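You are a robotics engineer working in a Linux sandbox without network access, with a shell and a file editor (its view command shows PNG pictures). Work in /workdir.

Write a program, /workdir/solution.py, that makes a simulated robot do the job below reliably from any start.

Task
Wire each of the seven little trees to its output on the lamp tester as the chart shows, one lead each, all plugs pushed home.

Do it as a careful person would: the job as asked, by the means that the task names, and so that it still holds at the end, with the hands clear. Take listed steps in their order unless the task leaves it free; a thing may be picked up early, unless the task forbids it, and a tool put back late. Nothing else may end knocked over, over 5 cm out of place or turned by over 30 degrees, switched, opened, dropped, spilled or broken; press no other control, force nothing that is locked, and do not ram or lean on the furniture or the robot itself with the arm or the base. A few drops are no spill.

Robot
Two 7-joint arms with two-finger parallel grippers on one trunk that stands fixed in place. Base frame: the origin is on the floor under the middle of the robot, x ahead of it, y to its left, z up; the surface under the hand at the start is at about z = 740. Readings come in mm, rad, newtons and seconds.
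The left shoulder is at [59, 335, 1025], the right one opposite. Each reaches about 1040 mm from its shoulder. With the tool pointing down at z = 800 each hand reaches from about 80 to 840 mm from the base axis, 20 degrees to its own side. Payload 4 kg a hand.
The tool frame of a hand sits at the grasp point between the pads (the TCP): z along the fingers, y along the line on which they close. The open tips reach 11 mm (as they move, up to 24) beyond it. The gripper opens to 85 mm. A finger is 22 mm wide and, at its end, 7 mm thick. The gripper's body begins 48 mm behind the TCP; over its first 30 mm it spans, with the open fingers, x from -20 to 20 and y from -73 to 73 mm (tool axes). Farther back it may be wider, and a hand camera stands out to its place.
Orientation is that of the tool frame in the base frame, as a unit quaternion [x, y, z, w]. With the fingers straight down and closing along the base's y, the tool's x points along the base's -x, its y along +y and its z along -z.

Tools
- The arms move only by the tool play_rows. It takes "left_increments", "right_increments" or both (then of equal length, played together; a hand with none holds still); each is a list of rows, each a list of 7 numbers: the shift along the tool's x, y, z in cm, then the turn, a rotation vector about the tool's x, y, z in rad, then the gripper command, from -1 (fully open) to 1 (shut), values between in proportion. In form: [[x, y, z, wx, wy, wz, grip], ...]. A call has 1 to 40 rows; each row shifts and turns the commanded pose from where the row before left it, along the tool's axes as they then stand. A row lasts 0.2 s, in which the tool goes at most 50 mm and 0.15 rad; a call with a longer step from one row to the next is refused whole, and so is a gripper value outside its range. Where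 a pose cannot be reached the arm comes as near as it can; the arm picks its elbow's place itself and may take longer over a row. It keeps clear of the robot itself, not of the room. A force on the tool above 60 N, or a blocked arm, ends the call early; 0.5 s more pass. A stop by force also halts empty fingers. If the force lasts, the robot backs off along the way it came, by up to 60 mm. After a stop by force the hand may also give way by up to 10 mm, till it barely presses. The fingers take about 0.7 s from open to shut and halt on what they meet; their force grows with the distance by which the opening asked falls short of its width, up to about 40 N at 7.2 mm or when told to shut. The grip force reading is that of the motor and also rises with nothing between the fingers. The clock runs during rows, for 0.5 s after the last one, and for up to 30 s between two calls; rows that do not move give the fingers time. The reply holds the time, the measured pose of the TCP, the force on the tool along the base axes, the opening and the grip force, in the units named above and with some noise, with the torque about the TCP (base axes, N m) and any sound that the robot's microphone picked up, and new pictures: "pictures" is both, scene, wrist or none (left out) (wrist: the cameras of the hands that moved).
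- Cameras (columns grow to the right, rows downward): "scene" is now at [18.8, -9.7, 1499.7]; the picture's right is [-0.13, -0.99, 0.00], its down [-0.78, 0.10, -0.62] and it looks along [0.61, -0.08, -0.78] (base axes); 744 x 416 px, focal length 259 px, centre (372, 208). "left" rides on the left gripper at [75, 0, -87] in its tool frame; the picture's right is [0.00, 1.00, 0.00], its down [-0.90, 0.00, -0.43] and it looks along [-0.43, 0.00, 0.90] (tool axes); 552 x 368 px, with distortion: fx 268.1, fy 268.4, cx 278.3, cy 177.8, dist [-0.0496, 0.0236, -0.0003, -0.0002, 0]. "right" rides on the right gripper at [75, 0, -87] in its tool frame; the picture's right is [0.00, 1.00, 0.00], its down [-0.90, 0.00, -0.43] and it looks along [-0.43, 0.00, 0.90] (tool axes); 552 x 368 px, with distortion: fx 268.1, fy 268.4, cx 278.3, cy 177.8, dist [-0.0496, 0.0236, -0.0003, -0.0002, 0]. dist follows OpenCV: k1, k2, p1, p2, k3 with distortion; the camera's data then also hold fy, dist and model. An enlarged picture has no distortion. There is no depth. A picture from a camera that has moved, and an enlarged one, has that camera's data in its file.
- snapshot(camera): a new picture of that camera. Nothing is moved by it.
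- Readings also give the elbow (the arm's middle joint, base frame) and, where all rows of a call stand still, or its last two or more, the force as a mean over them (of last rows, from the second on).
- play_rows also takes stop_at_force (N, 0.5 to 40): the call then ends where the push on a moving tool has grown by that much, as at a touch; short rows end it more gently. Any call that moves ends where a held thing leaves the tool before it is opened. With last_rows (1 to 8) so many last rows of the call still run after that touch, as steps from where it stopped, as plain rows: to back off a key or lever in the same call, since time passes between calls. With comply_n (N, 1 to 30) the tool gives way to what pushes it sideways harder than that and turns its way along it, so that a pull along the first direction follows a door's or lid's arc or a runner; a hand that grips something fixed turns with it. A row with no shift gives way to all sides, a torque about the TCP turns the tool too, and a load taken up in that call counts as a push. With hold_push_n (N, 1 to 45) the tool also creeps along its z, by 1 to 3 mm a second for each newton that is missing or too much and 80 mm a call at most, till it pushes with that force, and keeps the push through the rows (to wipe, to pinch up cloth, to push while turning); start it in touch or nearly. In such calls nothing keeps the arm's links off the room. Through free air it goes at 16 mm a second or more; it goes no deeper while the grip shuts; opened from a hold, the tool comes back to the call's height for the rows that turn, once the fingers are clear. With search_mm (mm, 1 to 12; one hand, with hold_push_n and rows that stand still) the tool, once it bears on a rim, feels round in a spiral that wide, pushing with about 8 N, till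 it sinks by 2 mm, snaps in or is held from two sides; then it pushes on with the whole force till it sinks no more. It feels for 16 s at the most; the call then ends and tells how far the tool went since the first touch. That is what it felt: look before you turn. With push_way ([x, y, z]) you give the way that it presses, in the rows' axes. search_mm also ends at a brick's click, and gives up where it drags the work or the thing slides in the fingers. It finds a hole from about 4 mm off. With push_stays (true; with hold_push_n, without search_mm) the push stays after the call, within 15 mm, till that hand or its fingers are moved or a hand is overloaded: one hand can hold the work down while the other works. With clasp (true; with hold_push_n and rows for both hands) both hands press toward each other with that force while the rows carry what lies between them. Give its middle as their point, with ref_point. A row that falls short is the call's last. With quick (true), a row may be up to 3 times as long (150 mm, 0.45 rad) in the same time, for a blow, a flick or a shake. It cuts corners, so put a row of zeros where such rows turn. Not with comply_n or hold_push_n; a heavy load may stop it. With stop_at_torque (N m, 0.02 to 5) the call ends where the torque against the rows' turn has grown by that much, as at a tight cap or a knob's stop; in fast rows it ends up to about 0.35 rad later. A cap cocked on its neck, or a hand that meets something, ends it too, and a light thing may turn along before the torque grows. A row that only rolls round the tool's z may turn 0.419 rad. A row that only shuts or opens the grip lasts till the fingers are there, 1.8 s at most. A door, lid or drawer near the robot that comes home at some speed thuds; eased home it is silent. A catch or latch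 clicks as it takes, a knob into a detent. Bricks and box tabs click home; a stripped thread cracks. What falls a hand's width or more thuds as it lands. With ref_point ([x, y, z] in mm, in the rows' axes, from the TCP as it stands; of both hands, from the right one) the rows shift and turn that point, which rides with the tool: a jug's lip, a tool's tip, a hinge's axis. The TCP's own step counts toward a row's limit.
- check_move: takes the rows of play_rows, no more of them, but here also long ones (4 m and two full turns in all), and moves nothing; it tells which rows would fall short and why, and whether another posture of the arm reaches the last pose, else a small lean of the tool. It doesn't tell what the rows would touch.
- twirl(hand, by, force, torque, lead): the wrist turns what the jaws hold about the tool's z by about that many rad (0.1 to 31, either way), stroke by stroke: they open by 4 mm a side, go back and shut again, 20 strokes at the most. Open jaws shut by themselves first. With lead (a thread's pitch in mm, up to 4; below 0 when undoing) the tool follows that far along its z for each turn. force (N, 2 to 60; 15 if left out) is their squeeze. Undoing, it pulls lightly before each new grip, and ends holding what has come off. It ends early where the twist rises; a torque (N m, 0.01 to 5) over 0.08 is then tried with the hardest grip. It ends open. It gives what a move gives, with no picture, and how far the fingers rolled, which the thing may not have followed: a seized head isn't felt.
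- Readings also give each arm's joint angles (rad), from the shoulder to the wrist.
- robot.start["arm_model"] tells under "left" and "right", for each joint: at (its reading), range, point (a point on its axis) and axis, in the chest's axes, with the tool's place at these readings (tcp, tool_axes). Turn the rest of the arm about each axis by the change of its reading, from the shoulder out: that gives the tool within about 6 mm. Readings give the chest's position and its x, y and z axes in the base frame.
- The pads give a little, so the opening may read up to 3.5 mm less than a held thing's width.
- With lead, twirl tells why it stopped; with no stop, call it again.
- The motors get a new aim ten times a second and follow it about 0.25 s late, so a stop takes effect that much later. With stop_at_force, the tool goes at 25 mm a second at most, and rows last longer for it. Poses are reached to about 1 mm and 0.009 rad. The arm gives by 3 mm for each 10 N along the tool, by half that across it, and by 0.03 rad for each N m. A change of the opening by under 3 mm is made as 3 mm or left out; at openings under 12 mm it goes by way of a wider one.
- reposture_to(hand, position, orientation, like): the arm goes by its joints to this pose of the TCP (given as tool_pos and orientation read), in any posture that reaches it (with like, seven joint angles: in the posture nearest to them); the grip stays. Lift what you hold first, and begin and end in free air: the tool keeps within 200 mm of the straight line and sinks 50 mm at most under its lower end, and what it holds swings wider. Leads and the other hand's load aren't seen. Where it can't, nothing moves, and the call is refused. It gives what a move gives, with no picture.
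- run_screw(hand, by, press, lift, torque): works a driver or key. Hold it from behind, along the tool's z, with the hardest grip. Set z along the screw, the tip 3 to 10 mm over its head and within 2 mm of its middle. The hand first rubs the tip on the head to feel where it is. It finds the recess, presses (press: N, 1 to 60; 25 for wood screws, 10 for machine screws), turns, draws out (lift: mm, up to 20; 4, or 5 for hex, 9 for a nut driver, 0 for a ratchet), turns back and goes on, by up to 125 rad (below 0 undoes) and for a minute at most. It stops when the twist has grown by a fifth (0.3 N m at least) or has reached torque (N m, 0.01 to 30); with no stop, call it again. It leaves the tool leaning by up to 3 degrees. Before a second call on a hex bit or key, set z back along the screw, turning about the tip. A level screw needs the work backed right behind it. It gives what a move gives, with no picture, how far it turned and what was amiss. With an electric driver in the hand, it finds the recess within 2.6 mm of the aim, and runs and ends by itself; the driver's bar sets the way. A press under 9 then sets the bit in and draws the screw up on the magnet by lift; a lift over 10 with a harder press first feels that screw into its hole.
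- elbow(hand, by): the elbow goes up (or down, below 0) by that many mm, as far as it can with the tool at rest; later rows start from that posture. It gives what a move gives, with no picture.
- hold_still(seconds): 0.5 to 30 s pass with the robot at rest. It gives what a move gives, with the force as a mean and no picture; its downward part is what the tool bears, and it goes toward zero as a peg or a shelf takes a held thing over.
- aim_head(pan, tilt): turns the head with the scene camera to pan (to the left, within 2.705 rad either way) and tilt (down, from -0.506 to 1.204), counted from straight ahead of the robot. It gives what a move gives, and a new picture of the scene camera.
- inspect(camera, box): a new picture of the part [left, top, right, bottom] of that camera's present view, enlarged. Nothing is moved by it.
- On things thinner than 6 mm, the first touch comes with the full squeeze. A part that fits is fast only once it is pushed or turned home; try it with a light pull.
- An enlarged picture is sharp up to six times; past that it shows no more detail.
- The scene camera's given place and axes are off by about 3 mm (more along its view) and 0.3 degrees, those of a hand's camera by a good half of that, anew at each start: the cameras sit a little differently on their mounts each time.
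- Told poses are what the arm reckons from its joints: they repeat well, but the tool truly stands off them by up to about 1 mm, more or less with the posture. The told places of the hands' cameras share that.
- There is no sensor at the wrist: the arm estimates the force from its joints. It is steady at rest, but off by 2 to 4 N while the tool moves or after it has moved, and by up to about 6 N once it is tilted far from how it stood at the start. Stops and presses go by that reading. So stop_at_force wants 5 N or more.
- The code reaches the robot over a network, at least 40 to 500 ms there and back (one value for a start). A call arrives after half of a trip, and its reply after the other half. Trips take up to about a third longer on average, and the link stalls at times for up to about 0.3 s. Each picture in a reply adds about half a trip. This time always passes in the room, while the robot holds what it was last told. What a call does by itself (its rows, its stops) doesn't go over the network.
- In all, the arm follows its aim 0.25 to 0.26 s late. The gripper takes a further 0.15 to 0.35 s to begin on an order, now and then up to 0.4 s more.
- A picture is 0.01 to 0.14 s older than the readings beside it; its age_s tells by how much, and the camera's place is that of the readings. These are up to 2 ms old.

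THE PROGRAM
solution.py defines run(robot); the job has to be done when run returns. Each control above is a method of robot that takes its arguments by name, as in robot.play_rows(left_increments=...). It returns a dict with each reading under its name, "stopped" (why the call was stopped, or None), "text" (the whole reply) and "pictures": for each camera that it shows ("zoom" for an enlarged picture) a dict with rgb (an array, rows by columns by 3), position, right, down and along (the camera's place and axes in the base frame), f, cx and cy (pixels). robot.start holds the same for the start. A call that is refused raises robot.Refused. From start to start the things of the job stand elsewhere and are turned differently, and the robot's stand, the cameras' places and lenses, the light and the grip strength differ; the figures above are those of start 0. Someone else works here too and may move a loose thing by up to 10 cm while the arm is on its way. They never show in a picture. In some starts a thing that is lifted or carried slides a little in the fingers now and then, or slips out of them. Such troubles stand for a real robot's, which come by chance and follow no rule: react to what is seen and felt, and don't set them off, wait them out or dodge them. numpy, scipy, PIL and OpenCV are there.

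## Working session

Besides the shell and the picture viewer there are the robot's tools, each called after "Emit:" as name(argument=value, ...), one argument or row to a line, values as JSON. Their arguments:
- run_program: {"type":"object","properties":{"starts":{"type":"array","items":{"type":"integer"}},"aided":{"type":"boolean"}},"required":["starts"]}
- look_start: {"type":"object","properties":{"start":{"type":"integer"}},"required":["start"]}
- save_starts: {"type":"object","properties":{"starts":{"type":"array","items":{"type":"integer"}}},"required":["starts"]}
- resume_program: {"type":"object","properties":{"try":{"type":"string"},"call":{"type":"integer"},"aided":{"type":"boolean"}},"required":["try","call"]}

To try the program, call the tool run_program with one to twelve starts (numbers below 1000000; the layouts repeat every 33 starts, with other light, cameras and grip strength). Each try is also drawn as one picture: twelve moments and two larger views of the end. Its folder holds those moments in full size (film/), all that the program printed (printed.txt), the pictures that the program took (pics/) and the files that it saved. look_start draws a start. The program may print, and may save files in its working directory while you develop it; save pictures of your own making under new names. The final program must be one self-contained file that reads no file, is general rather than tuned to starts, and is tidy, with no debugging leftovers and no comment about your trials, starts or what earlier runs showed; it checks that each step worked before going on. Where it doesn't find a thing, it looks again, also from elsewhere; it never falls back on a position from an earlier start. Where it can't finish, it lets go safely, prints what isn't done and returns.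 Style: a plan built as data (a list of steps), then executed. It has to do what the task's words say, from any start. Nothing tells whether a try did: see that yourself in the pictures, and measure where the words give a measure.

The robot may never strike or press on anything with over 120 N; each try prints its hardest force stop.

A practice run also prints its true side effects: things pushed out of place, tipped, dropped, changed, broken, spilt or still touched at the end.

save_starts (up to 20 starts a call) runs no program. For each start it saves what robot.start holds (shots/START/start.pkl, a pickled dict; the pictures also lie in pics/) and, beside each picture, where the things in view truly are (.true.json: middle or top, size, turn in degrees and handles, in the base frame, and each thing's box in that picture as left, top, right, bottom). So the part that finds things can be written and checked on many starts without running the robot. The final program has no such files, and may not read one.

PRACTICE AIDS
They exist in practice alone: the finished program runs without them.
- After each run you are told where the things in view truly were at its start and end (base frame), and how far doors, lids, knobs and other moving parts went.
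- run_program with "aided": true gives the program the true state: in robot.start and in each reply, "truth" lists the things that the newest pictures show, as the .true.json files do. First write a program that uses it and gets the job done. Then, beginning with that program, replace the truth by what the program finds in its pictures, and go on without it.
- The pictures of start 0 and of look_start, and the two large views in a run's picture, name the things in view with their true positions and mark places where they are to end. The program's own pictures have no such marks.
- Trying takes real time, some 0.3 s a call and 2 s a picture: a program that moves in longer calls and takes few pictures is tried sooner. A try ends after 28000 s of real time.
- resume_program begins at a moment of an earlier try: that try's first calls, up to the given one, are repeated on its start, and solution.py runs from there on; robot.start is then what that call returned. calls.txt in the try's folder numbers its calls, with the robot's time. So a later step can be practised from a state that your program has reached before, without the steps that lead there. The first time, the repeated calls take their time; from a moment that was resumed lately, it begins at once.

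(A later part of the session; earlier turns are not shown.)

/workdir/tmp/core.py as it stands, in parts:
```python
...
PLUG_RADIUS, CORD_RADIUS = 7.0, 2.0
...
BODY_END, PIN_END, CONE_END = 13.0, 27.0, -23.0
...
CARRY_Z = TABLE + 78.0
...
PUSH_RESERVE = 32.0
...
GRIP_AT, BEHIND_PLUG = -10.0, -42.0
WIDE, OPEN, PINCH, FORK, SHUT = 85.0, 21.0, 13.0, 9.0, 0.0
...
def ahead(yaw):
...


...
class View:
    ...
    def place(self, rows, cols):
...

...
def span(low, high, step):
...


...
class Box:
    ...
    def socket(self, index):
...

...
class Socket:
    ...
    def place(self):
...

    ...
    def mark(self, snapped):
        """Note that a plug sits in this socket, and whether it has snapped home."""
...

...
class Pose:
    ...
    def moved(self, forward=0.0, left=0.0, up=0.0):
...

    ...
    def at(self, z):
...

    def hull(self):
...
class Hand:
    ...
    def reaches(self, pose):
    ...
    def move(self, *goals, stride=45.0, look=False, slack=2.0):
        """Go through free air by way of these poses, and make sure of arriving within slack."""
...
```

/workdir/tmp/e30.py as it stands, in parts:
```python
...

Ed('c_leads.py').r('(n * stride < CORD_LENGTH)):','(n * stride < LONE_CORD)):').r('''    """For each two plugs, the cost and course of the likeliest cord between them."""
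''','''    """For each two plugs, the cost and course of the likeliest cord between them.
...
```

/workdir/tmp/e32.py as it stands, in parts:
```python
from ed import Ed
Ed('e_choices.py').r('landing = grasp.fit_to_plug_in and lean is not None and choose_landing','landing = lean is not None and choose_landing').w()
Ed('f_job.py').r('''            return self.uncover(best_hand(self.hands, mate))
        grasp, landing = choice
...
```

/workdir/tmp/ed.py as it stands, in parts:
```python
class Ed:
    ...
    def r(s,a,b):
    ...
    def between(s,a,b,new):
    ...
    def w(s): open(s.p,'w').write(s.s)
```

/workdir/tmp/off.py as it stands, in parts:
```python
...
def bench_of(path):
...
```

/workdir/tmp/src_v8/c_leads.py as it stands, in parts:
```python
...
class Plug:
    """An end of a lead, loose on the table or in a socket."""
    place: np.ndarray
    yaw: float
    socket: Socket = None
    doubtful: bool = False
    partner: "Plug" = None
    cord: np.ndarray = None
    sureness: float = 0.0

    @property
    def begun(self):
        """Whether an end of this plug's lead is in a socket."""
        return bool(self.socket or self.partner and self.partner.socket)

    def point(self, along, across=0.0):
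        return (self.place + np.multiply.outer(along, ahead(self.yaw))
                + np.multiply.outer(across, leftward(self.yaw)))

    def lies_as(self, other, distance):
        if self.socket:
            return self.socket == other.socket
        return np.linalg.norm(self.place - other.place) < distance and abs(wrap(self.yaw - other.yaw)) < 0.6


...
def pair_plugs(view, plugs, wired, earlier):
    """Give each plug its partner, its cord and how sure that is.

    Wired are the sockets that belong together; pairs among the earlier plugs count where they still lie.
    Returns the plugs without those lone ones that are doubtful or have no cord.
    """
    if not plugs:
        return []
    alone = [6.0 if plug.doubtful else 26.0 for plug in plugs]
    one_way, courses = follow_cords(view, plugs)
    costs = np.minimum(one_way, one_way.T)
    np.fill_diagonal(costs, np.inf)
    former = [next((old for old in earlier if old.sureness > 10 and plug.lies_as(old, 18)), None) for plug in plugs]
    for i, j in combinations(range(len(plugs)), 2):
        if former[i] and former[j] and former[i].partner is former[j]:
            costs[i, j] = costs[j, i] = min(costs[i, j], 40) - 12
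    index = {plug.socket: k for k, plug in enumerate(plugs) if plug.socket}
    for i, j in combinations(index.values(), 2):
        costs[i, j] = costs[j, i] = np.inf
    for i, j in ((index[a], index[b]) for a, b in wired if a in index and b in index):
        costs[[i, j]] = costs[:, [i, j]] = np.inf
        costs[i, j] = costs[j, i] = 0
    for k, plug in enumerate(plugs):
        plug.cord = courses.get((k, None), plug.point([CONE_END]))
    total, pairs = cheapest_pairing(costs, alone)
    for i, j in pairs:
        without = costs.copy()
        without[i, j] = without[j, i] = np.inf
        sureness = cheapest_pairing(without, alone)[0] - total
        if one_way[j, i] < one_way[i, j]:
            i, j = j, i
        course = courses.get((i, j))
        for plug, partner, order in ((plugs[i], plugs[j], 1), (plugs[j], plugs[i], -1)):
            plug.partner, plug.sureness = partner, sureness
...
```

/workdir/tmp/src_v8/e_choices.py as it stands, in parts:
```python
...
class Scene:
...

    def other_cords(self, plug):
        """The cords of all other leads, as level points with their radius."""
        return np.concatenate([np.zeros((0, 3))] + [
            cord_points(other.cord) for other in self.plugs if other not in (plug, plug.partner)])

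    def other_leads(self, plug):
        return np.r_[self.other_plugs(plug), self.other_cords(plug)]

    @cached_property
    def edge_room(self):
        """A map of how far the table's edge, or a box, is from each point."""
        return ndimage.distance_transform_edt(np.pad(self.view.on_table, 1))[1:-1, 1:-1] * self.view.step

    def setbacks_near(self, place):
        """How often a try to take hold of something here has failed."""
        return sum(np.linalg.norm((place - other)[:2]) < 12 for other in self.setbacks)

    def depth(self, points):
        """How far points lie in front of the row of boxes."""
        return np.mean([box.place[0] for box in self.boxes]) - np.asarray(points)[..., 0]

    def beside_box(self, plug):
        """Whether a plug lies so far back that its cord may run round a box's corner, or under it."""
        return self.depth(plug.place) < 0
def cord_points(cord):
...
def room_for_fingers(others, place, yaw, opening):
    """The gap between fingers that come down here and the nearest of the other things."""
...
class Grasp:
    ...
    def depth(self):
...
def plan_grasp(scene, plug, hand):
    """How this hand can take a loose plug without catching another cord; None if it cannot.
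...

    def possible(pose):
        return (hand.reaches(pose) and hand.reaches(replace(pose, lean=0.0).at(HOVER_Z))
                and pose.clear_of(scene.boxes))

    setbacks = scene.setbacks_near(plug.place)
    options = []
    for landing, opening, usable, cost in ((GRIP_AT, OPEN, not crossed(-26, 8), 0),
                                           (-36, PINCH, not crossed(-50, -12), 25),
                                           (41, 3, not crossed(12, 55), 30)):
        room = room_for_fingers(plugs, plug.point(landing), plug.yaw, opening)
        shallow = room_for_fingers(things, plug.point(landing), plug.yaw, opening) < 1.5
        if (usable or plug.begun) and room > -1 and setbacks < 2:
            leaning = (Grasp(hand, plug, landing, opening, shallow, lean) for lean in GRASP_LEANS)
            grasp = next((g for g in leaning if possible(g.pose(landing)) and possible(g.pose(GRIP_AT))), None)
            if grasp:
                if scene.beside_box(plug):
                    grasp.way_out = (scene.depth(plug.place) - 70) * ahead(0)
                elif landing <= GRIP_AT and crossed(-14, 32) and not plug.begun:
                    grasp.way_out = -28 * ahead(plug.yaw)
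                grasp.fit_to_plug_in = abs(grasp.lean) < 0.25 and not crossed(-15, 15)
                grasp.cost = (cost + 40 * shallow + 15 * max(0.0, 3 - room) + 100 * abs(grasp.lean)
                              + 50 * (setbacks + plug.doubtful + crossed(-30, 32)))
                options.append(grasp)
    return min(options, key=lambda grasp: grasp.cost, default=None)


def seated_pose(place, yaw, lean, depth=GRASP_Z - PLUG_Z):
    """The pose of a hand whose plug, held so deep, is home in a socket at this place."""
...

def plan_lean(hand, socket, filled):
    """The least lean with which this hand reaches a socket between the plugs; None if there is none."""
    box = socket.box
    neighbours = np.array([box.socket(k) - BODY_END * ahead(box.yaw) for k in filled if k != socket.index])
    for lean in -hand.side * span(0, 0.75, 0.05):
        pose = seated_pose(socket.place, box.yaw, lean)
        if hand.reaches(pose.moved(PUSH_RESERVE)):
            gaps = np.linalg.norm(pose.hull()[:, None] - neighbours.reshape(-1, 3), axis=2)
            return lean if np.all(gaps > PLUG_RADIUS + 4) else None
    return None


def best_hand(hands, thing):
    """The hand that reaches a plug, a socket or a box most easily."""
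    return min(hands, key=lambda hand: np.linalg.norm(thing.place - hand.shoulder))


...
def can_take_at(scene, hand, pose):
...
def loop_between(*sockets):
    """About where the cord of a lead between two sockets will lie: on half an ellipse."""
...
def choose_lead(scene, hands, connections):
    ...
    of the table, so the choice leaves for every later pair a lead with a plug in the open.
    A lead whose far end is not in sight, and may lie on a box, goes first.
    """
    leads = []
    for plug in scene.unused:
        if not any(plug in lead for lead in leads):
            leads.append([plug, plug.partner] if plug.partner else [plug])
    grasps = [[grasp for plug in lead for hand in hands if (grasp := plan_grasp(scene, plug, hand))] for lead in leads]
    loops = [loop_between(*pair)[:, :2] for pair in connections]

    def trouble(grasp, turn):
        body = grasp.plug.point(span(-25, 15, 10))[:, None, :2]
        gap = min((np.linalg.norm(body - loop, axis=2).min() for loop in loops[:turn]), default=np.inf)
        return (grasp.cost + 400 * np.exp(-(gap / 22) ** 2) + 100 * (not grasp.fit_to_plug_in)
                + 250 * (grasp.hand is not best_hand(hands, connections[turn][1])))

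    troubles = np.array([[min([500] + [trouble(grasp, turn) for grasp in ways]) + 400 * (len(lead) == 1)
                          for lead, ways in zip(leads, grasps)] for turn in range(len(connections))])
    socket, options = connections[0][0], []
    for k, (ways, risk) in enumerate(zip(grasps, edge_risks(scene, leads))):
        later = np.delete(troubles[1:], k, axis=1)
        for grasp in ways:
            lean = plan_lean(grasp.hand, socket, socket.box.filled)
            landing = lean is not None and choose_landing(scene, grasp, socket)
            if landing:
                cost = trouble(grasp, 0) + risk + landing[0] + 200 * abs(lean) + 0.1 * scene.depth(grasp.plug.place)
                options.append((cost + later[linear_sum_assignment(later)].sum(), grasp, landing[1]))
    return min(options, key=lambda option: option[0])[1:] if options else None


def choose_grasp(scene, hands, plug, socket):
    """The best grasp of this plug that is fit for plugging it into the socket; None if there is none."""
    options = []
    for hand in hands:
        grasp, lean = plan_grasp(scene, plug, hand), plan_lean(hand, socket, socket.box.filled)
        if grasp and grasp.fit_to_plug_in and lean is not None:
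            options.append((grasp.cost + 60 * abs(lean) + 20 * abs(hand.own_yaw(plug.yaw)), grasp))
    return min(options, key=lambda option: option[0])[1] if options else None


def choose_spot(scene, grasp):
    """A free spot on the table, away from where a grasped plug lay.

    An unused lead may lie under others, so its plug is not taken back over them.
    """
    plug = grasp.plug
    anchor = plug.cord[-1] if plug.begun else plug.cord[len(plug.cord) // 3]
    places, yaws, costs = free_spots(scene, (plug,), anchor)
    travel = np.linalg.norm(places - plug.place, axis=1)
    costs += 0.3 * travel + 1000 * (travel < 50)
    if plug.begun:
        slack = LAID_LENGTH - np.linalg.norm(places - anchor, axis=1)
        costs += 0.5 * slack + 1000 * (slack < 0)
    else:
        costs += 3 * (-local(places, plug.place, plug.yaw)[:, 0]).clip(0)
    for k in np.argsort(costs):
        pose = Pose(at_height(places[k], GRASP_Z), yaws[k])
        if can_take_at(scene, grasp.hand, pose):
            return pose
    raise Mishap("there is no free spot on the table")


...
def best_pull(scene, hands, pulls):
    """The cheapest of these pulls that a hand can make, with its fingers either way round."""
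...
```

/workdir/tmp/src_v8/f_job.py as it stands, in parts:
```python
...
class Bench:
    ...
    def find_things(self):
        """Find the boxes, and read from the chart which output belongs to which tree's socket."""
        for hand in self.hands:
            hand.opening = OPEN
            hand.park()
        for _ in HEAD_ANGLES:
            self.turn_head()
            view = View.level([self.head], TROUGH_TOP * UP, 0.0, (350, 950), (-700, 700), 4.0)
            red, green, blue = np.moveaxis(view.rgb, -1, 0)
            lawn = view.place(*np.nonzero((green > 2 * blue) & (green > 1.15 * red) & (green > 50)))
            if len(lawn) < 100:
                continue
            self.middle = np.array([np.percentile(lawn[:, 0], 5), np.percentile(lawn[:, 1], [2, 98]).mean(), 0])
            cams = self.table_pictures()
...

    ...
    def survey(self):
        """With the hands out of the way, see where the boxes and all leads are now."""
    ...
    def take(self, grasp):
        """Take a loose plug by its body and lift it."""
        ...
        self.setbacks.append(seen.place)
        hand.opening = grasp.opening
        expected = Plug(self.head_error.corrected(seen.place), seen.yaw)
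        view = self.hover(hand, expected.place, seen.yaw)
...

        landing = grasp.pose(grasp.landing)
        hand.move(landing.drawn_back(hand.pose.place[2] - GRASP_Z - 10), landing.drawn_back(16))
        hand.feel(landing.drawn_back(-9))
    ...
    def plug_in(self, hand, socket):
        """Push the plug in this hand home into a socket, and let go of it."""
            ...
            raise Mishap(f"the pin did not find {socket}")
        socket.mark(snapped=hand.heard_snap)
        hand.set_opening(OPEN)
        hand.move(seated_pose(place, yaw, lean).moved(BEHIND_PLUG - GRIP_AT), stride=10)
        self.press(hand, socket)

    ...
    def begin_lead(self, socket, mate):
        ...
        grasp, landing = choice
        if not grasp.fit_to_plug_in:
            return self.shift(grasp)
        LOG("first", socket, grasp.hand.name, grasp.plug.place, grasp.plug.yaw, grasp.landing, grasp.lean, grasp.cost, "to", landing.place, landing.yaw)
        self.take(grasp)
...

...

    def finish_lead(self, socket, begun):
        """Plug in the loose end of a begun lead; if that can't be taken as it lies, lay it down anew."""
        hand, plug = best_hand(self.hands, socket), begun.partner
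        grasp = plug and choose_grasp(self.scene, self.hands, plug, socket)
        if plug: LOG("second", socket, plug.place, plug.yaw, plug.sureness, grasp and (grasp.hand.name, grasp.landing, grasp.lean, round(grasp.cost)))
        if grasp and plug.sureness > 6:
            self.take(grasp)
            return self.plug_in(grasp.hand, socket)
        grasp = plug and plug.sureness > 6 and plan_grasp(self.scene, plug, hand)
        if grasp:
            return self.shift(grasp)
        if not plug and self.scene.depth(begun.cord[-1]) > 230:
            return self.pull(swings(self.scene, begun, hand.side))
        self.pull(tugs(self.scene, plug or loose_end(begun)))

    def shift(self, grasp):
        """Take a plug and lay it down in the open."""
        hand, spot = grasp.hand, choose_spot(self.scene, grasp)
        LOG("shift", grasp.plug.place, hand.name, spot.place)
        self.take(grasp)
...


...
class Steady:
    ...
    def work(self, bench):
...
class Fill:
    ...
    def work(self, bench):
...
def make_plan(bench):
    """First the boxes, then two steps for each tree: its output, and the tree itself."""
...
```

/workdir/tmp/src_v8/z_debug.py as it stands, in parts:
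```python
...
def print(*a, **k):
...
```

View /workdir/tmp/m.png

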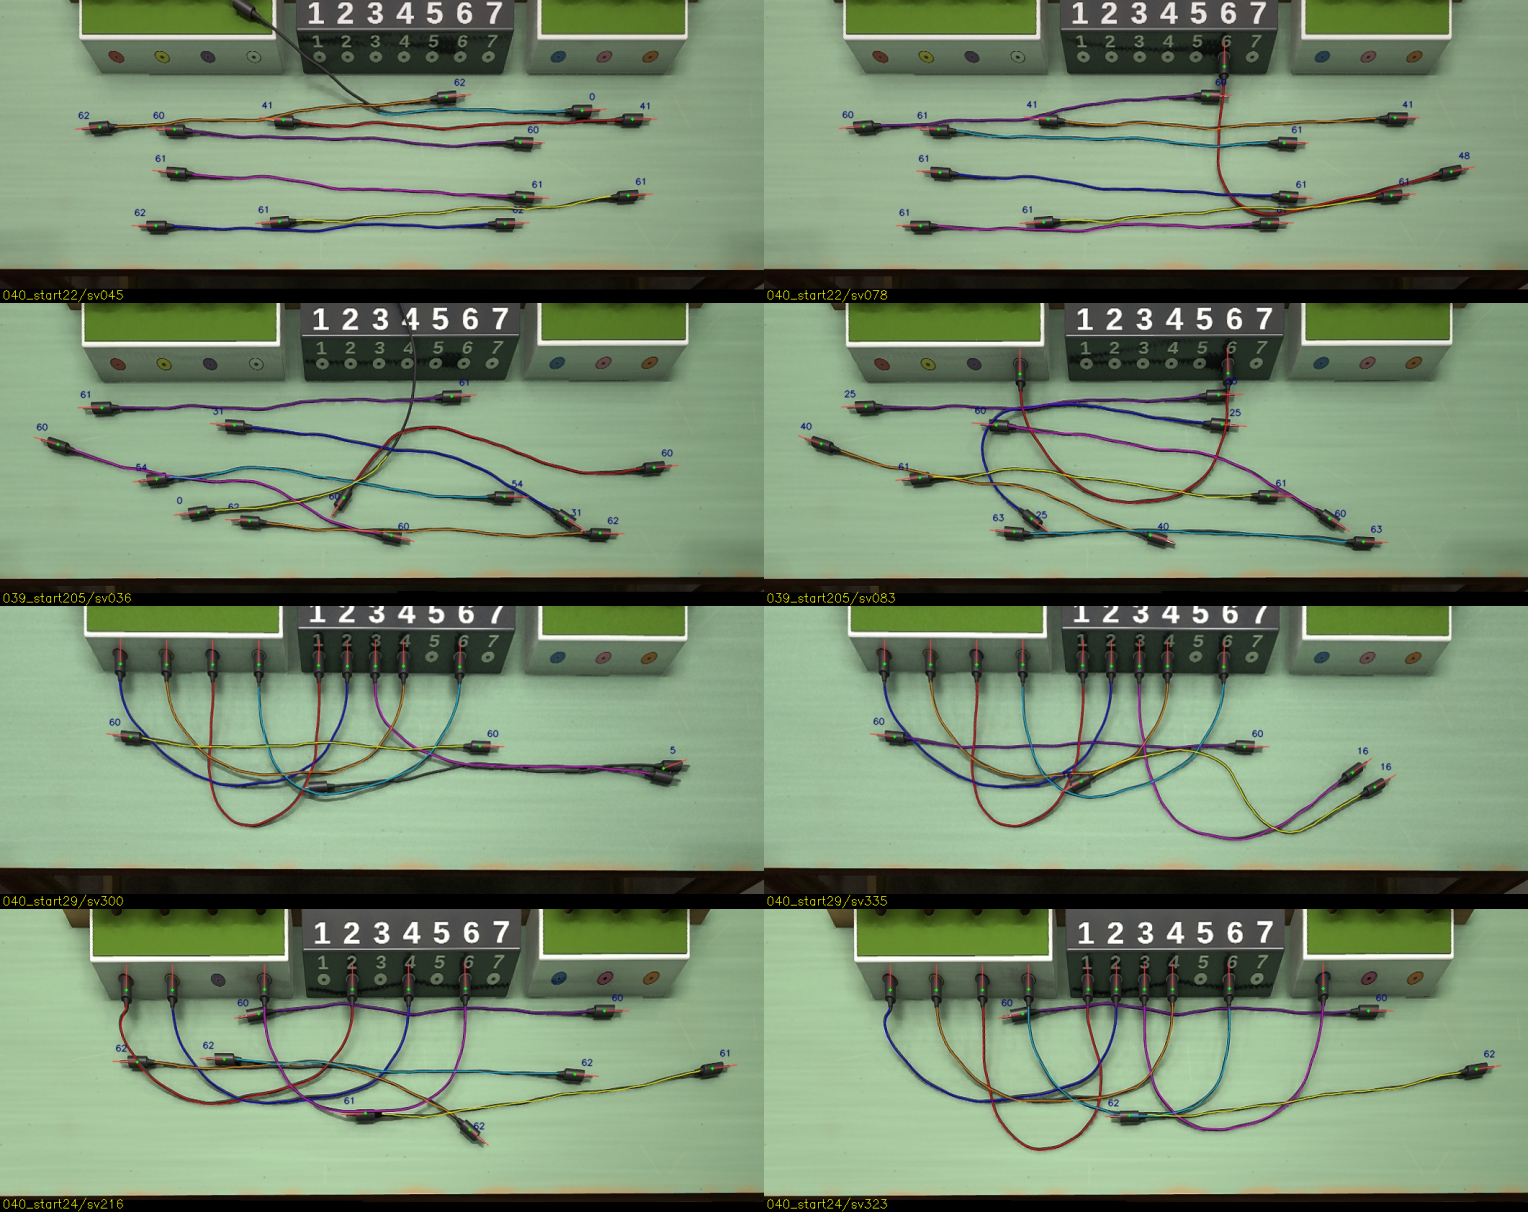

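```bash
cd /workdir/tmp; python - <<'X'
from ed import Ed
e=Ed('e_choices.py')
e.between('def plan_lean(hand, socket, filled):','def best_hand','''def plan_lean(hand, socket):
    """The lean with which this hand reaches a socket between the plugs; None if there is none.

    It is the least that leaves some reach in reserve for the push, or else the most that clears the box.
    """
    box = socket.box
    poses = [seated_pose(socket.place, box.yaw, lean) for lean in -hand.side * span(0, 0.75, 0.05)]
    pose = next((pose for pose in poses if hand.reaches(pose.moved(PUSH_RESERVE))), poses[-1])
    neighbours = np.array([box.socket(k) - BODY_END * ahead(box.yaw) for k in box.filled if k != socket.index])
    gaps = np.linalg.norm(pose.hull()[:, None] - neighbours.reshape(-1, 3), axis=2)
    return pose.lean if hand.reaches(pose) and np.all(gaps > PLUG_RADIUS + 4) else None


''')
e.s=e.s.replace('plan_lean(grasp.hand, socket, socket.box.filled)','plan_lean(grasp.hand, socket)').replace('plan_lean(hand, socket, socket.box.filled)','plan_lean(hand, socket)')
e.r('''    def trouble(grasp, turn):
''','''    handovers = [{hand: 0 if hand is best_hand(hands, mate) else 450 if plan_lean(hand, mate) is None else 250
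                  for hand in hands} for _, mate in connections]

    def trouble(grasp, turn):
''').r('''        return (grasp.cost + 400 * np.exp(-(gap / 22) ** 2) + 100 * (not grasp.fit_to_plug_in)
                + 250 * (grasp.hand is not best_hand(hands, connections[turn][1])))
''','''        covered = 400 * np.exp(-(gap / 22) ** 2)
        return grasp.cost + covered + 100 * (not grasp.fit_to_plug_in) + handovers[turn][grasp.hand]
''').r('''    loops = [loop_between(*pair)[:, :2] for pair in connections]

    handovers''','''    loops = [loop_between(*pair)[:, :2] for pair in connections]
    handovers''')
e.r('''    def other_cords(self, plug):
''','''    @cached_property
    def tails(self):
        """The seated plugs and the stiff first part of their cords, as level points with their radius."""
        return np.concatenate([np.zeros((0, 3))] + [
            cord_points(plug.point(span(-44, 12, 7))) for plug in self.plugs if plug.socket])

    def other_cords(self, plug):
''').r('''    def possible(pose):
''','''    def room_to_slide(others, landing):
        return min(room_for_fingers(others, plug.point(along), plug.yaw, OPEN)
                   for along in np.linspace(landing, GRIP_AT, 4))

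    def possible(pose):
''').r('''        if (usable or plug.begun) and room > -1 and setbacks < 2:
''','''        if (usable or plug.begun) and room > -1 and room_to_slide(scene.tails, landing) > -1 and setbacks < 2:
''').r('''                grasp.cost = (cost + 40 * shallow + 15 * max(0.0, 3 - room) + 100 * abs(grasp.lean)
''','''                shoved = max(0.0, -room_to_slide(plugs, landing)) if landing > GRIP_AT else 0.0
                grasp.cost = (cost + 40 * shallow + 15 * (max(0.0, 3 - room) + shoved) + 100 * abs(grasp.lean)
''')
e.r('''def choose_spot(scene, grasp):
    """A free spot on the table, away from where a grasped plug lay.
''','''def choose_spot(scene, grasp, taker):
    """A free spot on the table, away from where a grasped plug lay, at which the taker can take it.
''').r('''        if can_take_at(scene, grasp.hand, pose):
            return pose
''','''        if can_take_at(scene, taker, pose) and grasp.hand.reaches(pose) and grasp.hand.reaches(pose.at(CARRY_Z)):
            return pose
''').w()
f=Ed('f_job.py')
f.s=f.s.replace('plan_lean(hand, socket, socket.box.filled)','plan_lean(hand, socket)')
f.r('''        hand.opening = grasp.opening
        expected''','''        hand.opening = OPEN
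        expected''').r('''        landing = grasp.pose(grasp.landing)
        hand.move(''','''        landing, hand.opening = grasp.pose(grasp.landing), grasp.opening
        hand.move(''').r('''        socket.mark(snapped=hand.heard_snap)
''','''        socket.mark(snapped=hand.heard_snap)
        self.setbacks.clear()
''').r('''            if grasp:
                return self.shift(grasp)
        later''','''            if grasp:
                return self.shift(grasp, grasp.hand)
        later''').r('''        if not grasp.fit_to_plug_in:
            return self.shift(grasp)
''','''        if not grasp.fit_to_plug_in:
            return self.shift(grasp, grasp.hand)
''').between('''    def finish_lead(self, socket, begun):''','''        if not plug and self.scene.depth''','''    def finish_lead(self, socket, begun):
        """Plug in the loose end of a begun lead; if that can't be taken as it lies, either hand lays it down anew."""
        hand, plug = best_hand(self.hands, socket), begun.partner
        if plug and plug.sureness > 6:
            grasp = choose_grasp(self.scene, self.hands, plug, socket)
            LOG("second", socket, plug.place, plug.yaw, plug.sureness, grasp and (grasp.hand.name, grasp.landing, grasp.lean, round(grasp.cost)))
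            if grasp:
                self.take(grasp)
                return self.plug_in(grasp.hand, socket)
            for giver in sorted(self.hands, key=lambda other: other is not hand):
                if grasp := plan_grasp(self.scene, plug, giver):
                    return self.shift(grasp, hand)
''').r('''    def shift(self, grasp):
        """Take a plug and lay it down in the open."""
        hand, spot = grasp.hand, choose_spot(self.scene, grasp)
''','''    def shift(self, grasp, taker):
        """Take a plug and lay it down in the open, for the same hand or the other."""
        hand, spot = grasp.hand, choose_spot(self.scene, grasp, taker)
''').r('''LOG("shift", grasp.plug.place, hand.name, spot.place)''','''LOG("shift", grasp.plug.place, hand.name, spot.place, spot.yaw)''').w()
c=Ed('c_leads.py').r('''    alone = [6.0 if plug.doubtful else 26.0 for plug in plugs]
''','').r('''        plug.cord = courses.get((k, None), plug.point([CONE_END]))
''','''        plug.cord = courses.get((k, None), plug.point([CONE_END]))
    alone = [6.0 if plug.doubtful else 12.0 if plug.overhangs else 26.0 for plug in plugs]
''').r('''    def point(self, along, across=0.0):''','''    @property
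    def overhangs(self):
        """Whether the cord of this seated plug runs out to the table's edge."""
        return bool(self.socket) and self.place[0] - self.cord[-1, 0] > 215

    def point(self, along, across=0.0):''').w()
Ed('f_job.py').r('''        if not plug and self.scene.depth(begun.cord[-1]) > 230:''','''        if not plug and begun.overhangs:''').w()
X
cat > t32.py <<'X'
from off import *
core.LOG=lambda *a:None
for f in sys.argv[1:]:
    b=bench_of(f+'.pkl'); s=b.survey()
    b.take=lambda g:print(' take',g.hand.name,g.plug.place.round(),g.landing,round(g.cost),'sure',round(g.plug.sureness),end='')
    b.draw_out=lambda h,l:print(' land',l.place.round(),end='')
    b.plug_in=lambda h,so:print(' ->',so,'lean',plan_lean(h,so),end='')
    def shift(g,t): p=choose_spot(s,g,t); print(' shift',g.hand.name,g.plug.place.round(),'for',t.name,p.place.round(),round(p.yaw,2),end='')
    def pull(ps): p=best_pull(s,b.hands,ps); print(' pull',p.hand.name,[q.place.round().tolist() for q in p.way],end='')
    b.shift,b.pull=shift,pull
    f,*skip=f,
    print(f,end=':')
    for st in [st for st in make_plan(b) if not st.done and isinstance(st,Fill) and (st.mate.filled or st.socket.box is b.boxes[0])][:2]:
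        try: st.work(b)
        except Mishap as m: print(' !!',m,end='')
        print(' |',end='')
        if not st.mate.filled: break
    print()
X
python t32.py 040_start20/sv{057,090,314,363,445} 040_start27/sv{169,182,249,296,391,402,499} 040_start22/sv{045,078}
```

```text
040_start20/sv057: take left [697. 357. 747.] -10.0 0 sure 48 land [607. 240. 765.] -> socket 6 of the tester lean -0.75 |
040_start20/sv090: shift right [ 614. -421.  747.] for left [547.  90. 765.] 2.35 | take left [574. 334. 747.] -10.0 0 sure 48 land [607. 315. 765.] -> socket 4 of the tester lean -0.55 |
040_start20/sv314: pull right [[492.0, -111.0, 765.0], [611.0, -98.0, 964.0], [611.0, -39.0, 949.0], [611.0, 98.0, 769.0]] | pull right [[616.0, -334.0, 765.0], [610.0, -274.0, 773.0]] |
040_start20/sv363: pull right [[492.0, -110.0, 765.0], [611.0, -98.0, 964.0], [611.0, -39.0, 949.0], [611.0, 98.0, 769.0]] | take right [ 653. -470.  747.] -10.0 0 sure 17 -> socket 3 of the short trough lean 0.0 |
040_start20/sv445: pull right [[492.0, -114.0, 765.0], [611.0, -98.0, 964.0], [611.0, -39.0, 949.0], [611.0, 98.0, 769.0]] | take right [ 571. -447.  747.] -10.0 0 sure 20 -> socket 2 of the short trough lean 0.0 |
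040_start27/sv169: take left [569. 307. 747.] -36 95 sure 47 land [475. 330. 765.] -> socket 2 of the tester lean -0.0 |
040_start27/sv182: take left [568. 304. 747.] 41 204 sure 37 land [485. 330. 765.] -> socket 2 of the tester lean -0.0 |
040_start27/sv249: shift right [ 500. -327.  747.] for left [465. -60. 765.] -2.85 | take left [567. 308. 747.] -10.0 0 sure 27 land [505. 375. 765.] -> socket 1 of the tester lean -0.0 |
040_start27/sv296: shift right [ 505. -232.  747.] for left [465. -60. 765.] -2.85 | take left [567. 307. 747.] -10.0 0 sure 47 land [515. 375. 765.] -> socket 1 of the tester lean -0.0 |
040_start27/sv391: shift right [ 505. -233.  747.] for left [465. -60. 765.] -2.85 | take right [ 415. -208.  747.] -10.0 0 sure 49 land [ 485. -450.  765.] -> socket 5 of the tester lean 0.0 |
040_start27/sv402: shift right [ 504. -233.  747.] for left [465. -60. 765.] -2.85 | take right [ 415. -206.  747.] -10.0 0 sure 49 land [ 485. -450.  765.] -> socket 5 of the tester lean 0.0 |
040_start27/sv499: shift right [ 504. -230.  747.] for left [455. 255. 765.] 2.2 | shift left [496. 112. 747.] for right [ 455. -135.  765.] 2.79 |
040_start22/sv045: take right [ 593. -278.  747.] -10.0 40 sure 0 land [ 507. -450.  765.] -> socket 6 of the tester lean 0.0 |
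040_start22/sv078: take right [ 508. -424.  747.] -10.0 0 sure 48 -> socket 4 of the long trough lean 0.35000000000000003 | take left [507. 285. 747.] -10.0 0 sure 49 land [497. 315. 765.] -> socket 4 of the tester lean -0.0 |
```

```bash
cd /workdir; ls; wc -l src/*.py; cat src/e_choices.py
```

```text
build.sh
final.sh
pics
runs
shots
solution.py
src
start0
tmp
  165 src/a_head.py
  244 src/b_boxes.py
  223 src/c_leads.py
  238 src/d_hands.py
  373 src/e_choices.py
  421 src/f_job.py
   91 src/z_debug.py
 1755 total
# ---------------------------------------------------------------- what to take, and how

@dataclass
class Scene:
    """What one look of the head camera showed."""
    boxes: list
    view: TableView
    plugs: list
    setbacks: list

    def seated(self, socket):
        return next(plug for plug in self.plugs if plug.socket == socket)

    @property
    def unused(self):
        return [plug for plug in self.plugs if not plug.begun]

    def other_plugs(self, *plugs):
        """All plugs but these, as level points with their radius."""
        return np.concatenate([np.zeros((0, 3))] + [
            np.c_[other.point(span(-22, 26, 4))[:, :2], [4, 4, 4] + [7] * 6 + [5, 2, 2, 2]]
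            for other in self.plugs if other not in plugs])

    @cached_property
    def tails(self):
        """The seated plugs and the stiff first part of their cords, as level points with their radius."""
        return np.concatenate([np.zeros((0, 3))] + [
            cord_points(plug.point(span(-44, 12, 7))) for plug in self.plugs if plug.socket])

    def other_cords(self, plug):
        """The cords of all other leads, as level points with their radius."""
        return np.concatenate([np.zeros((0, 3))] + [
            cord_points(other.cord) for other in self.plugs if other not in (plug, plug.partner)])

    def other_leads(self, plug):
        return np.r_[self.other_plugs(plug), self.other_cords(plug)]

    @cached_property
    def edge_room(self):
        """A map of how far the table's edge, or a box, is from each point."""
        return ndimage.distance_transform_edt(np.pad(self.view.on_table, 1))[1:-1, 1:-1] * self.view.step

    def setbacks_near(self, place):
        """How often a try to take hold of something here has failed."""
        return sum(np.linalg.norm((place - other)[:2]) < 12 for other in self.setbacks)

    def depth(self, points):
        """How far points lie in front of the row of boxes."""
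        return np.mean([box.place[0] for box in self.boxes]) - np.asarray(points)[..., 0]

    def beside_box(self, plug):
        """Whether a plug lies so far back that its cord may run round a box's corner, or under it."""
        return self.depth(plug.place) < 0


def cord_points(cord):
    points = np.concatenate([cord, (cord[1:] + cord[:-1]) / 2])
    return np.c_[points[:, :2], np.full(len(points), CORD_RADIUS)]


def distances(points, others):
    """How far each point is from the nearest of the others, seen from above."""
    return cKDTree(others[:, :2]).query(points[..., :2])[0]


def room_for_fingers(others, place, yaw, opening):
    """The gap between fingers that come down here and the nearest of the other things."""
    beyond = abs(local(others, place, yaw)) - [FINGER_WIDTH / 2, opening / 2 + FINGER_THICKNESS]
    return np.min(beyond.max(1) - others[:, 2], initial=50.0)


@dataclass
class Grasp:
    """The fingers come down at landing along the plug, and from there slide to its body.

    In a shallow grasp their tips stay above the cords beside the plug. Near a box the hand leans away from it.
    Before it is lifted, the plug is drawn along the table by way_out, from under a cord or from beside a box.
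    """
    hand: Hand
    plug: Plug
    landing: float
    opening: float
    shallow: bool
    lean: float
    way_out: np.ndarray = None
    fit_to_plug_in: bool = True
    cost: float = 0.0

    @property
    def dip(self):
        """How much lower the one finger ends than the middle between the tips."""
        return 14 * abs(np.sin(self.lean))

    @property
    def depth(self):
        height = max(self.dip + 1, (2 * CORD_RADIUS + 0.5) * self.shallow)
        return FINGER_TIPS - (PLUG_RADIUS - height) / np.cos(self.lean)

    def pose(self, along):
        return Pose(self.plug.point(along), self.plug.yaw, self.lean).drawn_back(self.depth)


def plan_grasp(scene, plug, hand):
    """How this hand can take a loose plug without catching another cord; None if it cannot.

    A begun lead was laid down last, so the cords that cross it run under it.
    """
    plugs = scene.other_plugs(plug)
    things = np.r_[scene.other_leads(plug), cord_points(plug.cord[12:])]
    along, across = local(things, plug.place, plug.yaw).T
    crossings = along[abs(across) < 5]

    def crossed(low, high):
        return bool(((crossings > low) & (crossings < high)).any())

    def room_to_slide(others, landing):
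        return min(room_for_fingers(others, plug.point(along), plug.yaw, OPEN)
                   for along in np.linspace(landing, GRIP_AT, 4))

    def possible(pose):
        return (hand.reaches(pose) and hand.reaches(replace(pose, lean=0.0).at(HOVER_Z))
                and pose.clear_of(scene.boxes))

    setbacks = scene.setbacks_near(plug.place)
    options = []
    for landing, opening, usable, cost in ((GRIP_AT, OPEN, not crossed(-26, 8), 0),
                                           (-36, PINCH, not crossed(-50, -12), 25),
                                           (41, 3, not crossed(12, 55), 30)):
        room = room_for_fingers(plugs, plug.point(landing), plug.yaw, opening)
        shallow = room_for_fingers(things, plug.point(landing), plug.yaw, opening) < 1.5
        if (usable or plug.begun) and room > -1 and room_to_slide(scene.tails, landing) > -1 and setbacks < 2:
            leaning = (Grasp(hand, plug, landing, opening, shallow, lean) for lean in GRASP_LEANS)
            grasp = next((g for g in leaning if possible(g.pose(landing)) and possible(g.pose(GRIP_AT))), None)
            if grasp:
                if scene.beside_box(plug):
                    grasp.way_out = (scene.depth(plug.place) - 70) * ahead(0)
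                elif landing <= GRIP_AT and crossed(-14, 32) and not plug.begun:
                    grasp.way_out = -28 * ahead(plug.yaw)
                grasp.fit_to_plug_in = abs(grasp.lean) < 0.25 and not crossed(-15, 15)
                shoved = max(0.0, -room_to_slide(plugs, landing)) if landing > GRIP_AT else 0.0
                grasp.cost = (cost + 40 * shallow + 15 * (max(0.0, 3 - room) + shoved) + 100 * abs(grasp.lean)
                              + 50 * (setbacks + plug.doubtful + crossed(-30, 32)))
                options.append(grasp)
    return min(options, key=lambda grasp: grasp.cost, default=None)


def seated_pose(place, yaw, lean, depth=GRASP_Z - PLUG_Z):
    """The pose of a hand whose plug, held so deep, is home in a socket at this place."""
    return Pose(place - (BODY_END - GRIP_AT) * ahead(yaw), yaw, lean).drawn_back(depth)


def plan_lean(hand, socket):
    """The lean with which this hand reaches a socket between the plugs; None if there is none.

    It is the least that leaves some reach in reserve for the push, or else the most that clears the box.
    """
    box = socket.box
    poses = [seated_pose(socket.place, box.yaw, lean) for lean in -hand.side * span(0, 0.75, 0.05)]
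    pose = next((pose for pose in poses if hand.reaches(pose.moved(PUSH_RESERVE))), poses[-1])
    neighbours = np.array([box.socket(k) - BODY_END * ahead(box.yaw) for k in box.filled if k != socket.index])
    gaps = np.linalg.norm(pose.hull()[:, None] - neighbours.reshape(-1, 3), axis=2)
    return pose.lean if hand.reaches(pose) and np.all(gaps > PLUG_RADIUS + 4) else None


def best_hand(hands, thing):
    """The hand that reaches a plug, a socket or a box most easily."""
    return min(hands, key=lambda hand: np.linalg.norm(thing.place - hand.shoulder))


def free_spots(scene, lead, anchor):
    """Where on the table a plug may lie, its cord running to anchor: (places, yaws, how crowded)."""
    places = grid(scene.depth(np.zeros(3)) - span(70, 230, 10), span(-510, 510, 15), [PLUG_Z])
    ways = (places - anchor) * [1, 1, 0]
    axes = places[:, None] + span(-45, 30, 15)[:, None] * (ways / np.linalg.norm(ways, axis=1)[:, None])[:, None]
    crowding = (4 * (60 - distances(axes, scene.other_plugs(*lead)).min(1)).clip(0)
                + 2 * (35 - distances(axes, scene.other_cords(lead[0])).min(1)).clip(0)
                + 8 * (55 - scene.view.sample(scene.edge_room, axes).min(1)).clip(0))
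    return places, np.arctan2(ways[:, 1], ways[:, 0]), crowding + (abs(places[:, 1]) - 450).clip(0)


def can_take_at(scene, hand, pose):
    return (hand.reaches(pose) and hand.reaches(pose.at(HOVER_Z)) and pose.clear_of(scene.boxes, 15)
            and 0.3 < hand.side * hand.own_yaw(pose.yaw) < 3.5)


def touchdown(landing):
    """Where a hanging plug starts down from, to slide and roll to this landing as its cord is laid."""
    return replace(landing, place=landing.moved(TRAIL_SLIDE).place - TRAIL_ROLL * ahead(0))


def choose_landing(scene, grasp, socket):
    """Where a hoisted lead's lower plug is best set down, to be taken later: (cost, pose); None if nowhere."""
    hand, anchor = grasp.hand, socket.place - 75 * ahead(socket.box.yaw)
    places, yaws, costs = free_spots(scene, (grasp.plug, grasp.plug.partner), anchor)
    slack = LAID_LENGTH - np.linalg.norm(places - anchor, axis=1)
    costs += 1.2 * slack + 3 * (abs(scene.depth(places) - 155) - 15).clip(0)
    for k in np.argsort(costs):
        pose = Pose(at_height(places[k], GRASP_Z), yaws[k])
        if slack[k] > 0 and can_take_at(scene, hand, pose) and hand.ease(hand.hoisted(touchdown(pose).place)) > 0:
            return costs[k], pose
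    return None


def loop_between(*sockets):
    """About where the cord of a lead between two sockets will lie: on half an ellipse."""
    first, second = (seated_plug(socket).point(CONE_END) for socket in sockets)
    half = (first - second) / 2
    depth = np.sqrt(max(0.0, 2 * ((CORD_LENGTH + 15) / np.pi) ** 2 - half @ half))
    turns = np.linspace(0, np.pi, 50)[:, None]
    return second + half + np.cos(turns) * half - np.sin(turns) * [depth, 0, 0]


def edge_risks(scene, leads):
    """For each lead, how much hoisting it now adds to the risk that a lead falls off the table.

    It may push those that it touches, so of two such leads the one nearer to the edge should go first.
    """
    outlines = [np.concatenate([np.r_[plug.cord, plug.point(span(CONE_END, PIN_END, 5))] for plug in lead])
                for lead in leads]
    reaches = np.array([scene.depth(outline).max() for outline in outlines])
    return [3 * sum(max(0.0, other_reach - max(reach, 170)) for other, other_reach in zip(outlines, reaches)
                    if distances(other, outline).min() < 14) - 25 * max(0.0, reach - 256)
            for outline, reach in zip(outlines, reaches)]


def choose_lead(scene, hands, connections):
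    """The best unused lead for the first of these pairs of sockets; None if none can be taken.

    Returns the grasp of one plug and the landing of the other. Each finished lead covers a part
    of the table, so the choice leaves for every later pair a lead with a plug in the open.
    A lead whose far end is not in sight, and may lie on a box, goes first.
    """
    leads = []
    for plug in scene.unused:
        if not any(plug in lead for lead in leads):
            leads.append([plug, plug.partner] if plug.partner else [plug])
    grasps = [[grasp for plug in lead for hand in hands if (grasp := plan_grasp(scene, plug, hand))] for lead in leads]
    loops = [loop_between(*pair)[:, :2] for pair in connections]
    handovers = [{hand: 0 if hand is best_hand(hands, mate) else 450 if plan_lean(hand, mate) is None else 250
                  for hand in hands} for _, mate in connections]

    def trouble(grasp, turn):
        body = grasp.plug.point(span(-25, 15, 10))[:, None, :2]
        gap = min((np.linalg.norm(body - loop, axis=2).min() for loop in loops[:turn]), default=np.inf)
        covered = 400 * np.exp(-(gap / 22) ** 2)
        return grasp.cost + covered + 100 * (not grasp.fit_to_plug_in) + handovers[turn][grasp.hand]

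    troubles = np.array([[min([500] + [trouble(grasp, turn) for grasp in ways]) + 400 * (len(lead) == 1)
                          for lead, ways in zip(leads, grasps)] for turn in range(len(connections))])
    socket, options = connections[0][0], []
    for k, (ways, risk) in enumerate(zip(grasps, edge_risks(scene, leads))):
        later = np.delete(troubles[1:], k, axis=1)
        for grasp in ways:
            lean = plan_lean(grasp.hand, socket)
            landing = lean is not None and choose_landing(scene, grasp, socket)
            if landing:
                cost = trouble(grasp, 0) + risk + landing[0] + 200 * abs(lean) + 0.1 * scene.depth(grasp.plug.place)
                options.append((cost + later[linear_sum_assignment(later)].sum(), grasp, landing[1]))
    return min(options, key=lambda option: option[0])[1:] if options else None


def choose_grasp(scene, hands, plug, socket):
    """The best grasp of this plug that is fit for plugging it into the socket; None if there is none."""
    options = []
    for hand in hands:
        grasp, lean = plan_grasp(scene, plug, hand), plan_lean(hand, socket)
        if grasp and grasp.fit_to_plug_in and lean is not None:
            options.append((grasp.cost + 60 * abs(lean) + 20 * abs(hand.own_yaw(plug.yaw)), grasp))
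    return min(options, key=lambda option: option[0])[1] if options else None


def choose_spot(scene, grasp, taker):
    """A free spot on the table, away from where a grasped plug lay, at which the taker can take it.

    An unused lead may lie under others, so its plug is not taken back over them.
    """
    plug = grasp.plug
    anchor = plug.cord[-1] if plug.begun else plug.cord[len(plug.cord) // 3]
    places, yaws, costs = free_spots(scene, (plug,), anchor)
    travel = np.linalg.norm(places - plug.place, axis=1)
    costs += 0.3 * travel + 1000 * (travel < 50)
    if plug.begun:
        slack = LAID_LENGTH - np.linalg.norm(places - anchor, axis=1)
        costs += 0.5 * slack + 1000 * (slack < 0)
    else:
        costs += 3 * (-local(places, plug.place, plug.yaw)[:, 0]).clip(0)
    for k in np.argsort(costs):
        pose = Pose(at_height(places[k], GRASP_Z), yaws[k])
        if can_take_at(scene, taker, pose) and grasp.hand.reaches(pose) and grasp.hand.reaches(pose.at(CARRY_Z)):
            return pose
    raise Mishap("there is no free spot on the table")


@dataclass
class Pull:
    """A hand pinches a plug's cord at the first of these poses, and takes it through the others."""
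    cost: float
    plug: Plug
    way: list
    hand: Hand = None


def pinches(scene, plug, first, last):
    """Where the fingers have room on a part of a plug's cord: (cost, length of cord up to there, pose along it)."""
    cord, others = plug.cord, scene.other_leads(plug)
    apart = others[distances(others, cord_points(cord)) > 3]  # the rest may be traces of this same cord
    for k in range(int(first / CORD_STRIDE), min(int(last / CORD_STRIDE), len(cord) - 2)):
        way = cord[k + 2] - cord[k - 2]
        pose = Pose(at_height(cord[k], GRASP_Z), np.arctan2(way[1], way[0]))
        if room_for_fingers(apart, pose.place, pose.yaw, PINCH) > -1:
            room = room_for_fingers(others, pose.place, pose.yaw, PINCH)
            yield 4 * max(0.0, 5 - room) + 40 * scene.setbacks_near(pose.place), k * CORD_STRIDE, pose


def best_pull(scene, hands, pulls):
    """The cheapest of these pulls that a hand can make, with its fingers either way round."""
    options = [Pull(pull.cost + abs(hand.own_yaw(pull.way[0].yaw + turn)), pull.plug,
                    [replace(pose, yaw=pose.yaw + turn) for pose in pull.way], hand)
               for pull in pulls for hand in hands for turn in (0, np.pi)]
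    for pull in sorted(options, key=lambda option: option.cost):
        hand, poses = pull.hand, [pull.way[0].at(HOVER_Z), *pull.way]
        if (np.ptp([hand.own_yaw(pose.yaw) for pose in poses]) < 3.6
                and all(hand.reaches(pose) and pose.clear_of(scene.boxes, 1) for pose in poses)):
            return pull
    raise Mishap("no cord can be pinched")


def trailing(plug, leader, length):
    """Where a plug lies once its cord is held at leader, that far from it."""
    way = at_height(plug.place - leader, 0)
    return Plug(plug.place - way * max(0.0, 1 - length / np.linalg.norm(way)), np.arctan2(way[1], way[0]))


def tugs(scene, plug):
    """The pulls that draw a plug by its cord into the open, away from other leads and from the boxes."""
    others = scene.other_leads(plug)
    fixed = np.concatenate([np.zeros((0, 3))] + [
        other.cord for other in scene.plugs if other.socket and other is not plug.partner])
    for cost, length, start in pinches(scene, plug, 28, 340 if plug.begun else 250):
        tether = 0.85 * (len(plug.cord) * CORD_STRIDE - length) if plug.begun else np.inf
        for swerve in span(-1, 1, 0.5):
            drawn = plug
            for travel in span(20, 160, 20):
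                end = replace(start, yaw=start.yaw + swerve).moved(travel, up=8)
                drawn = trailing(drawn, end.place, length - CONE_END)
                if (np.linalg.norm((end.place - plug.cord[-1])[:2]) < tether and not drawn.lies_as(plug, 40)
                        and 60 < scene.depth(end.place) < 245):
                    body = drawn.point(span(CONE_END, PIN_END, 10))
                    room = min(distances(body, others).min(), scene.view.sample(scene.edge_room, body).min() - 35)
                    snags = (distances(np.linspace(start.place, end.place, int(travel / 10) + 1), fixed) < 12).sum()
                    effort = length / 8 + travel / 14 + 16 * abs(swerve)
                    yield Pull(cost + effort + 3 * max(0.0, 25 - room) + 25 * snags, plug, [start, end])


def loose_end(begun):
    """A stand-in for a begun lead's unseen plug, at the end of as much of its cord as is known."""
    way = begun.cord[-1] - begun.cord[-3:][0]
    yaw = np.arctan2(way[1], way[0])
    return Plug(begun.cord[-1] - CONE_END * ahead(yaw), yaw, partner=begun, cord=begun.cord[::-1])


def swings(scene, begun, side):
    """The pulls that fetch up a begun lead's plug from over the table's edge, and lay its cord to this side."""
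    front = Pose(begun.point(CONE_END), begun.yaw).moved(-100)
    for cost, length, start in pinches(scene, begun, 150, 330):
        top = front.moved(up=min(0.7 * length, 170) + FINGER_TIPS)
        aside = side * np.sqrt((0.9 * length) ** 2 - 100 ** 2)
        way = [start, replace(top, yaw=begun.yaw + np.pi),
               *(replace(pose, yaw=side * np.pi / 2)
                 for pose in (top.moved(left=0.3 * aside, up=-15), front.moved(left=aside).at(GRASP_Z + 4)))]
        yield Pull(cost - length / 7, begun, way)
```

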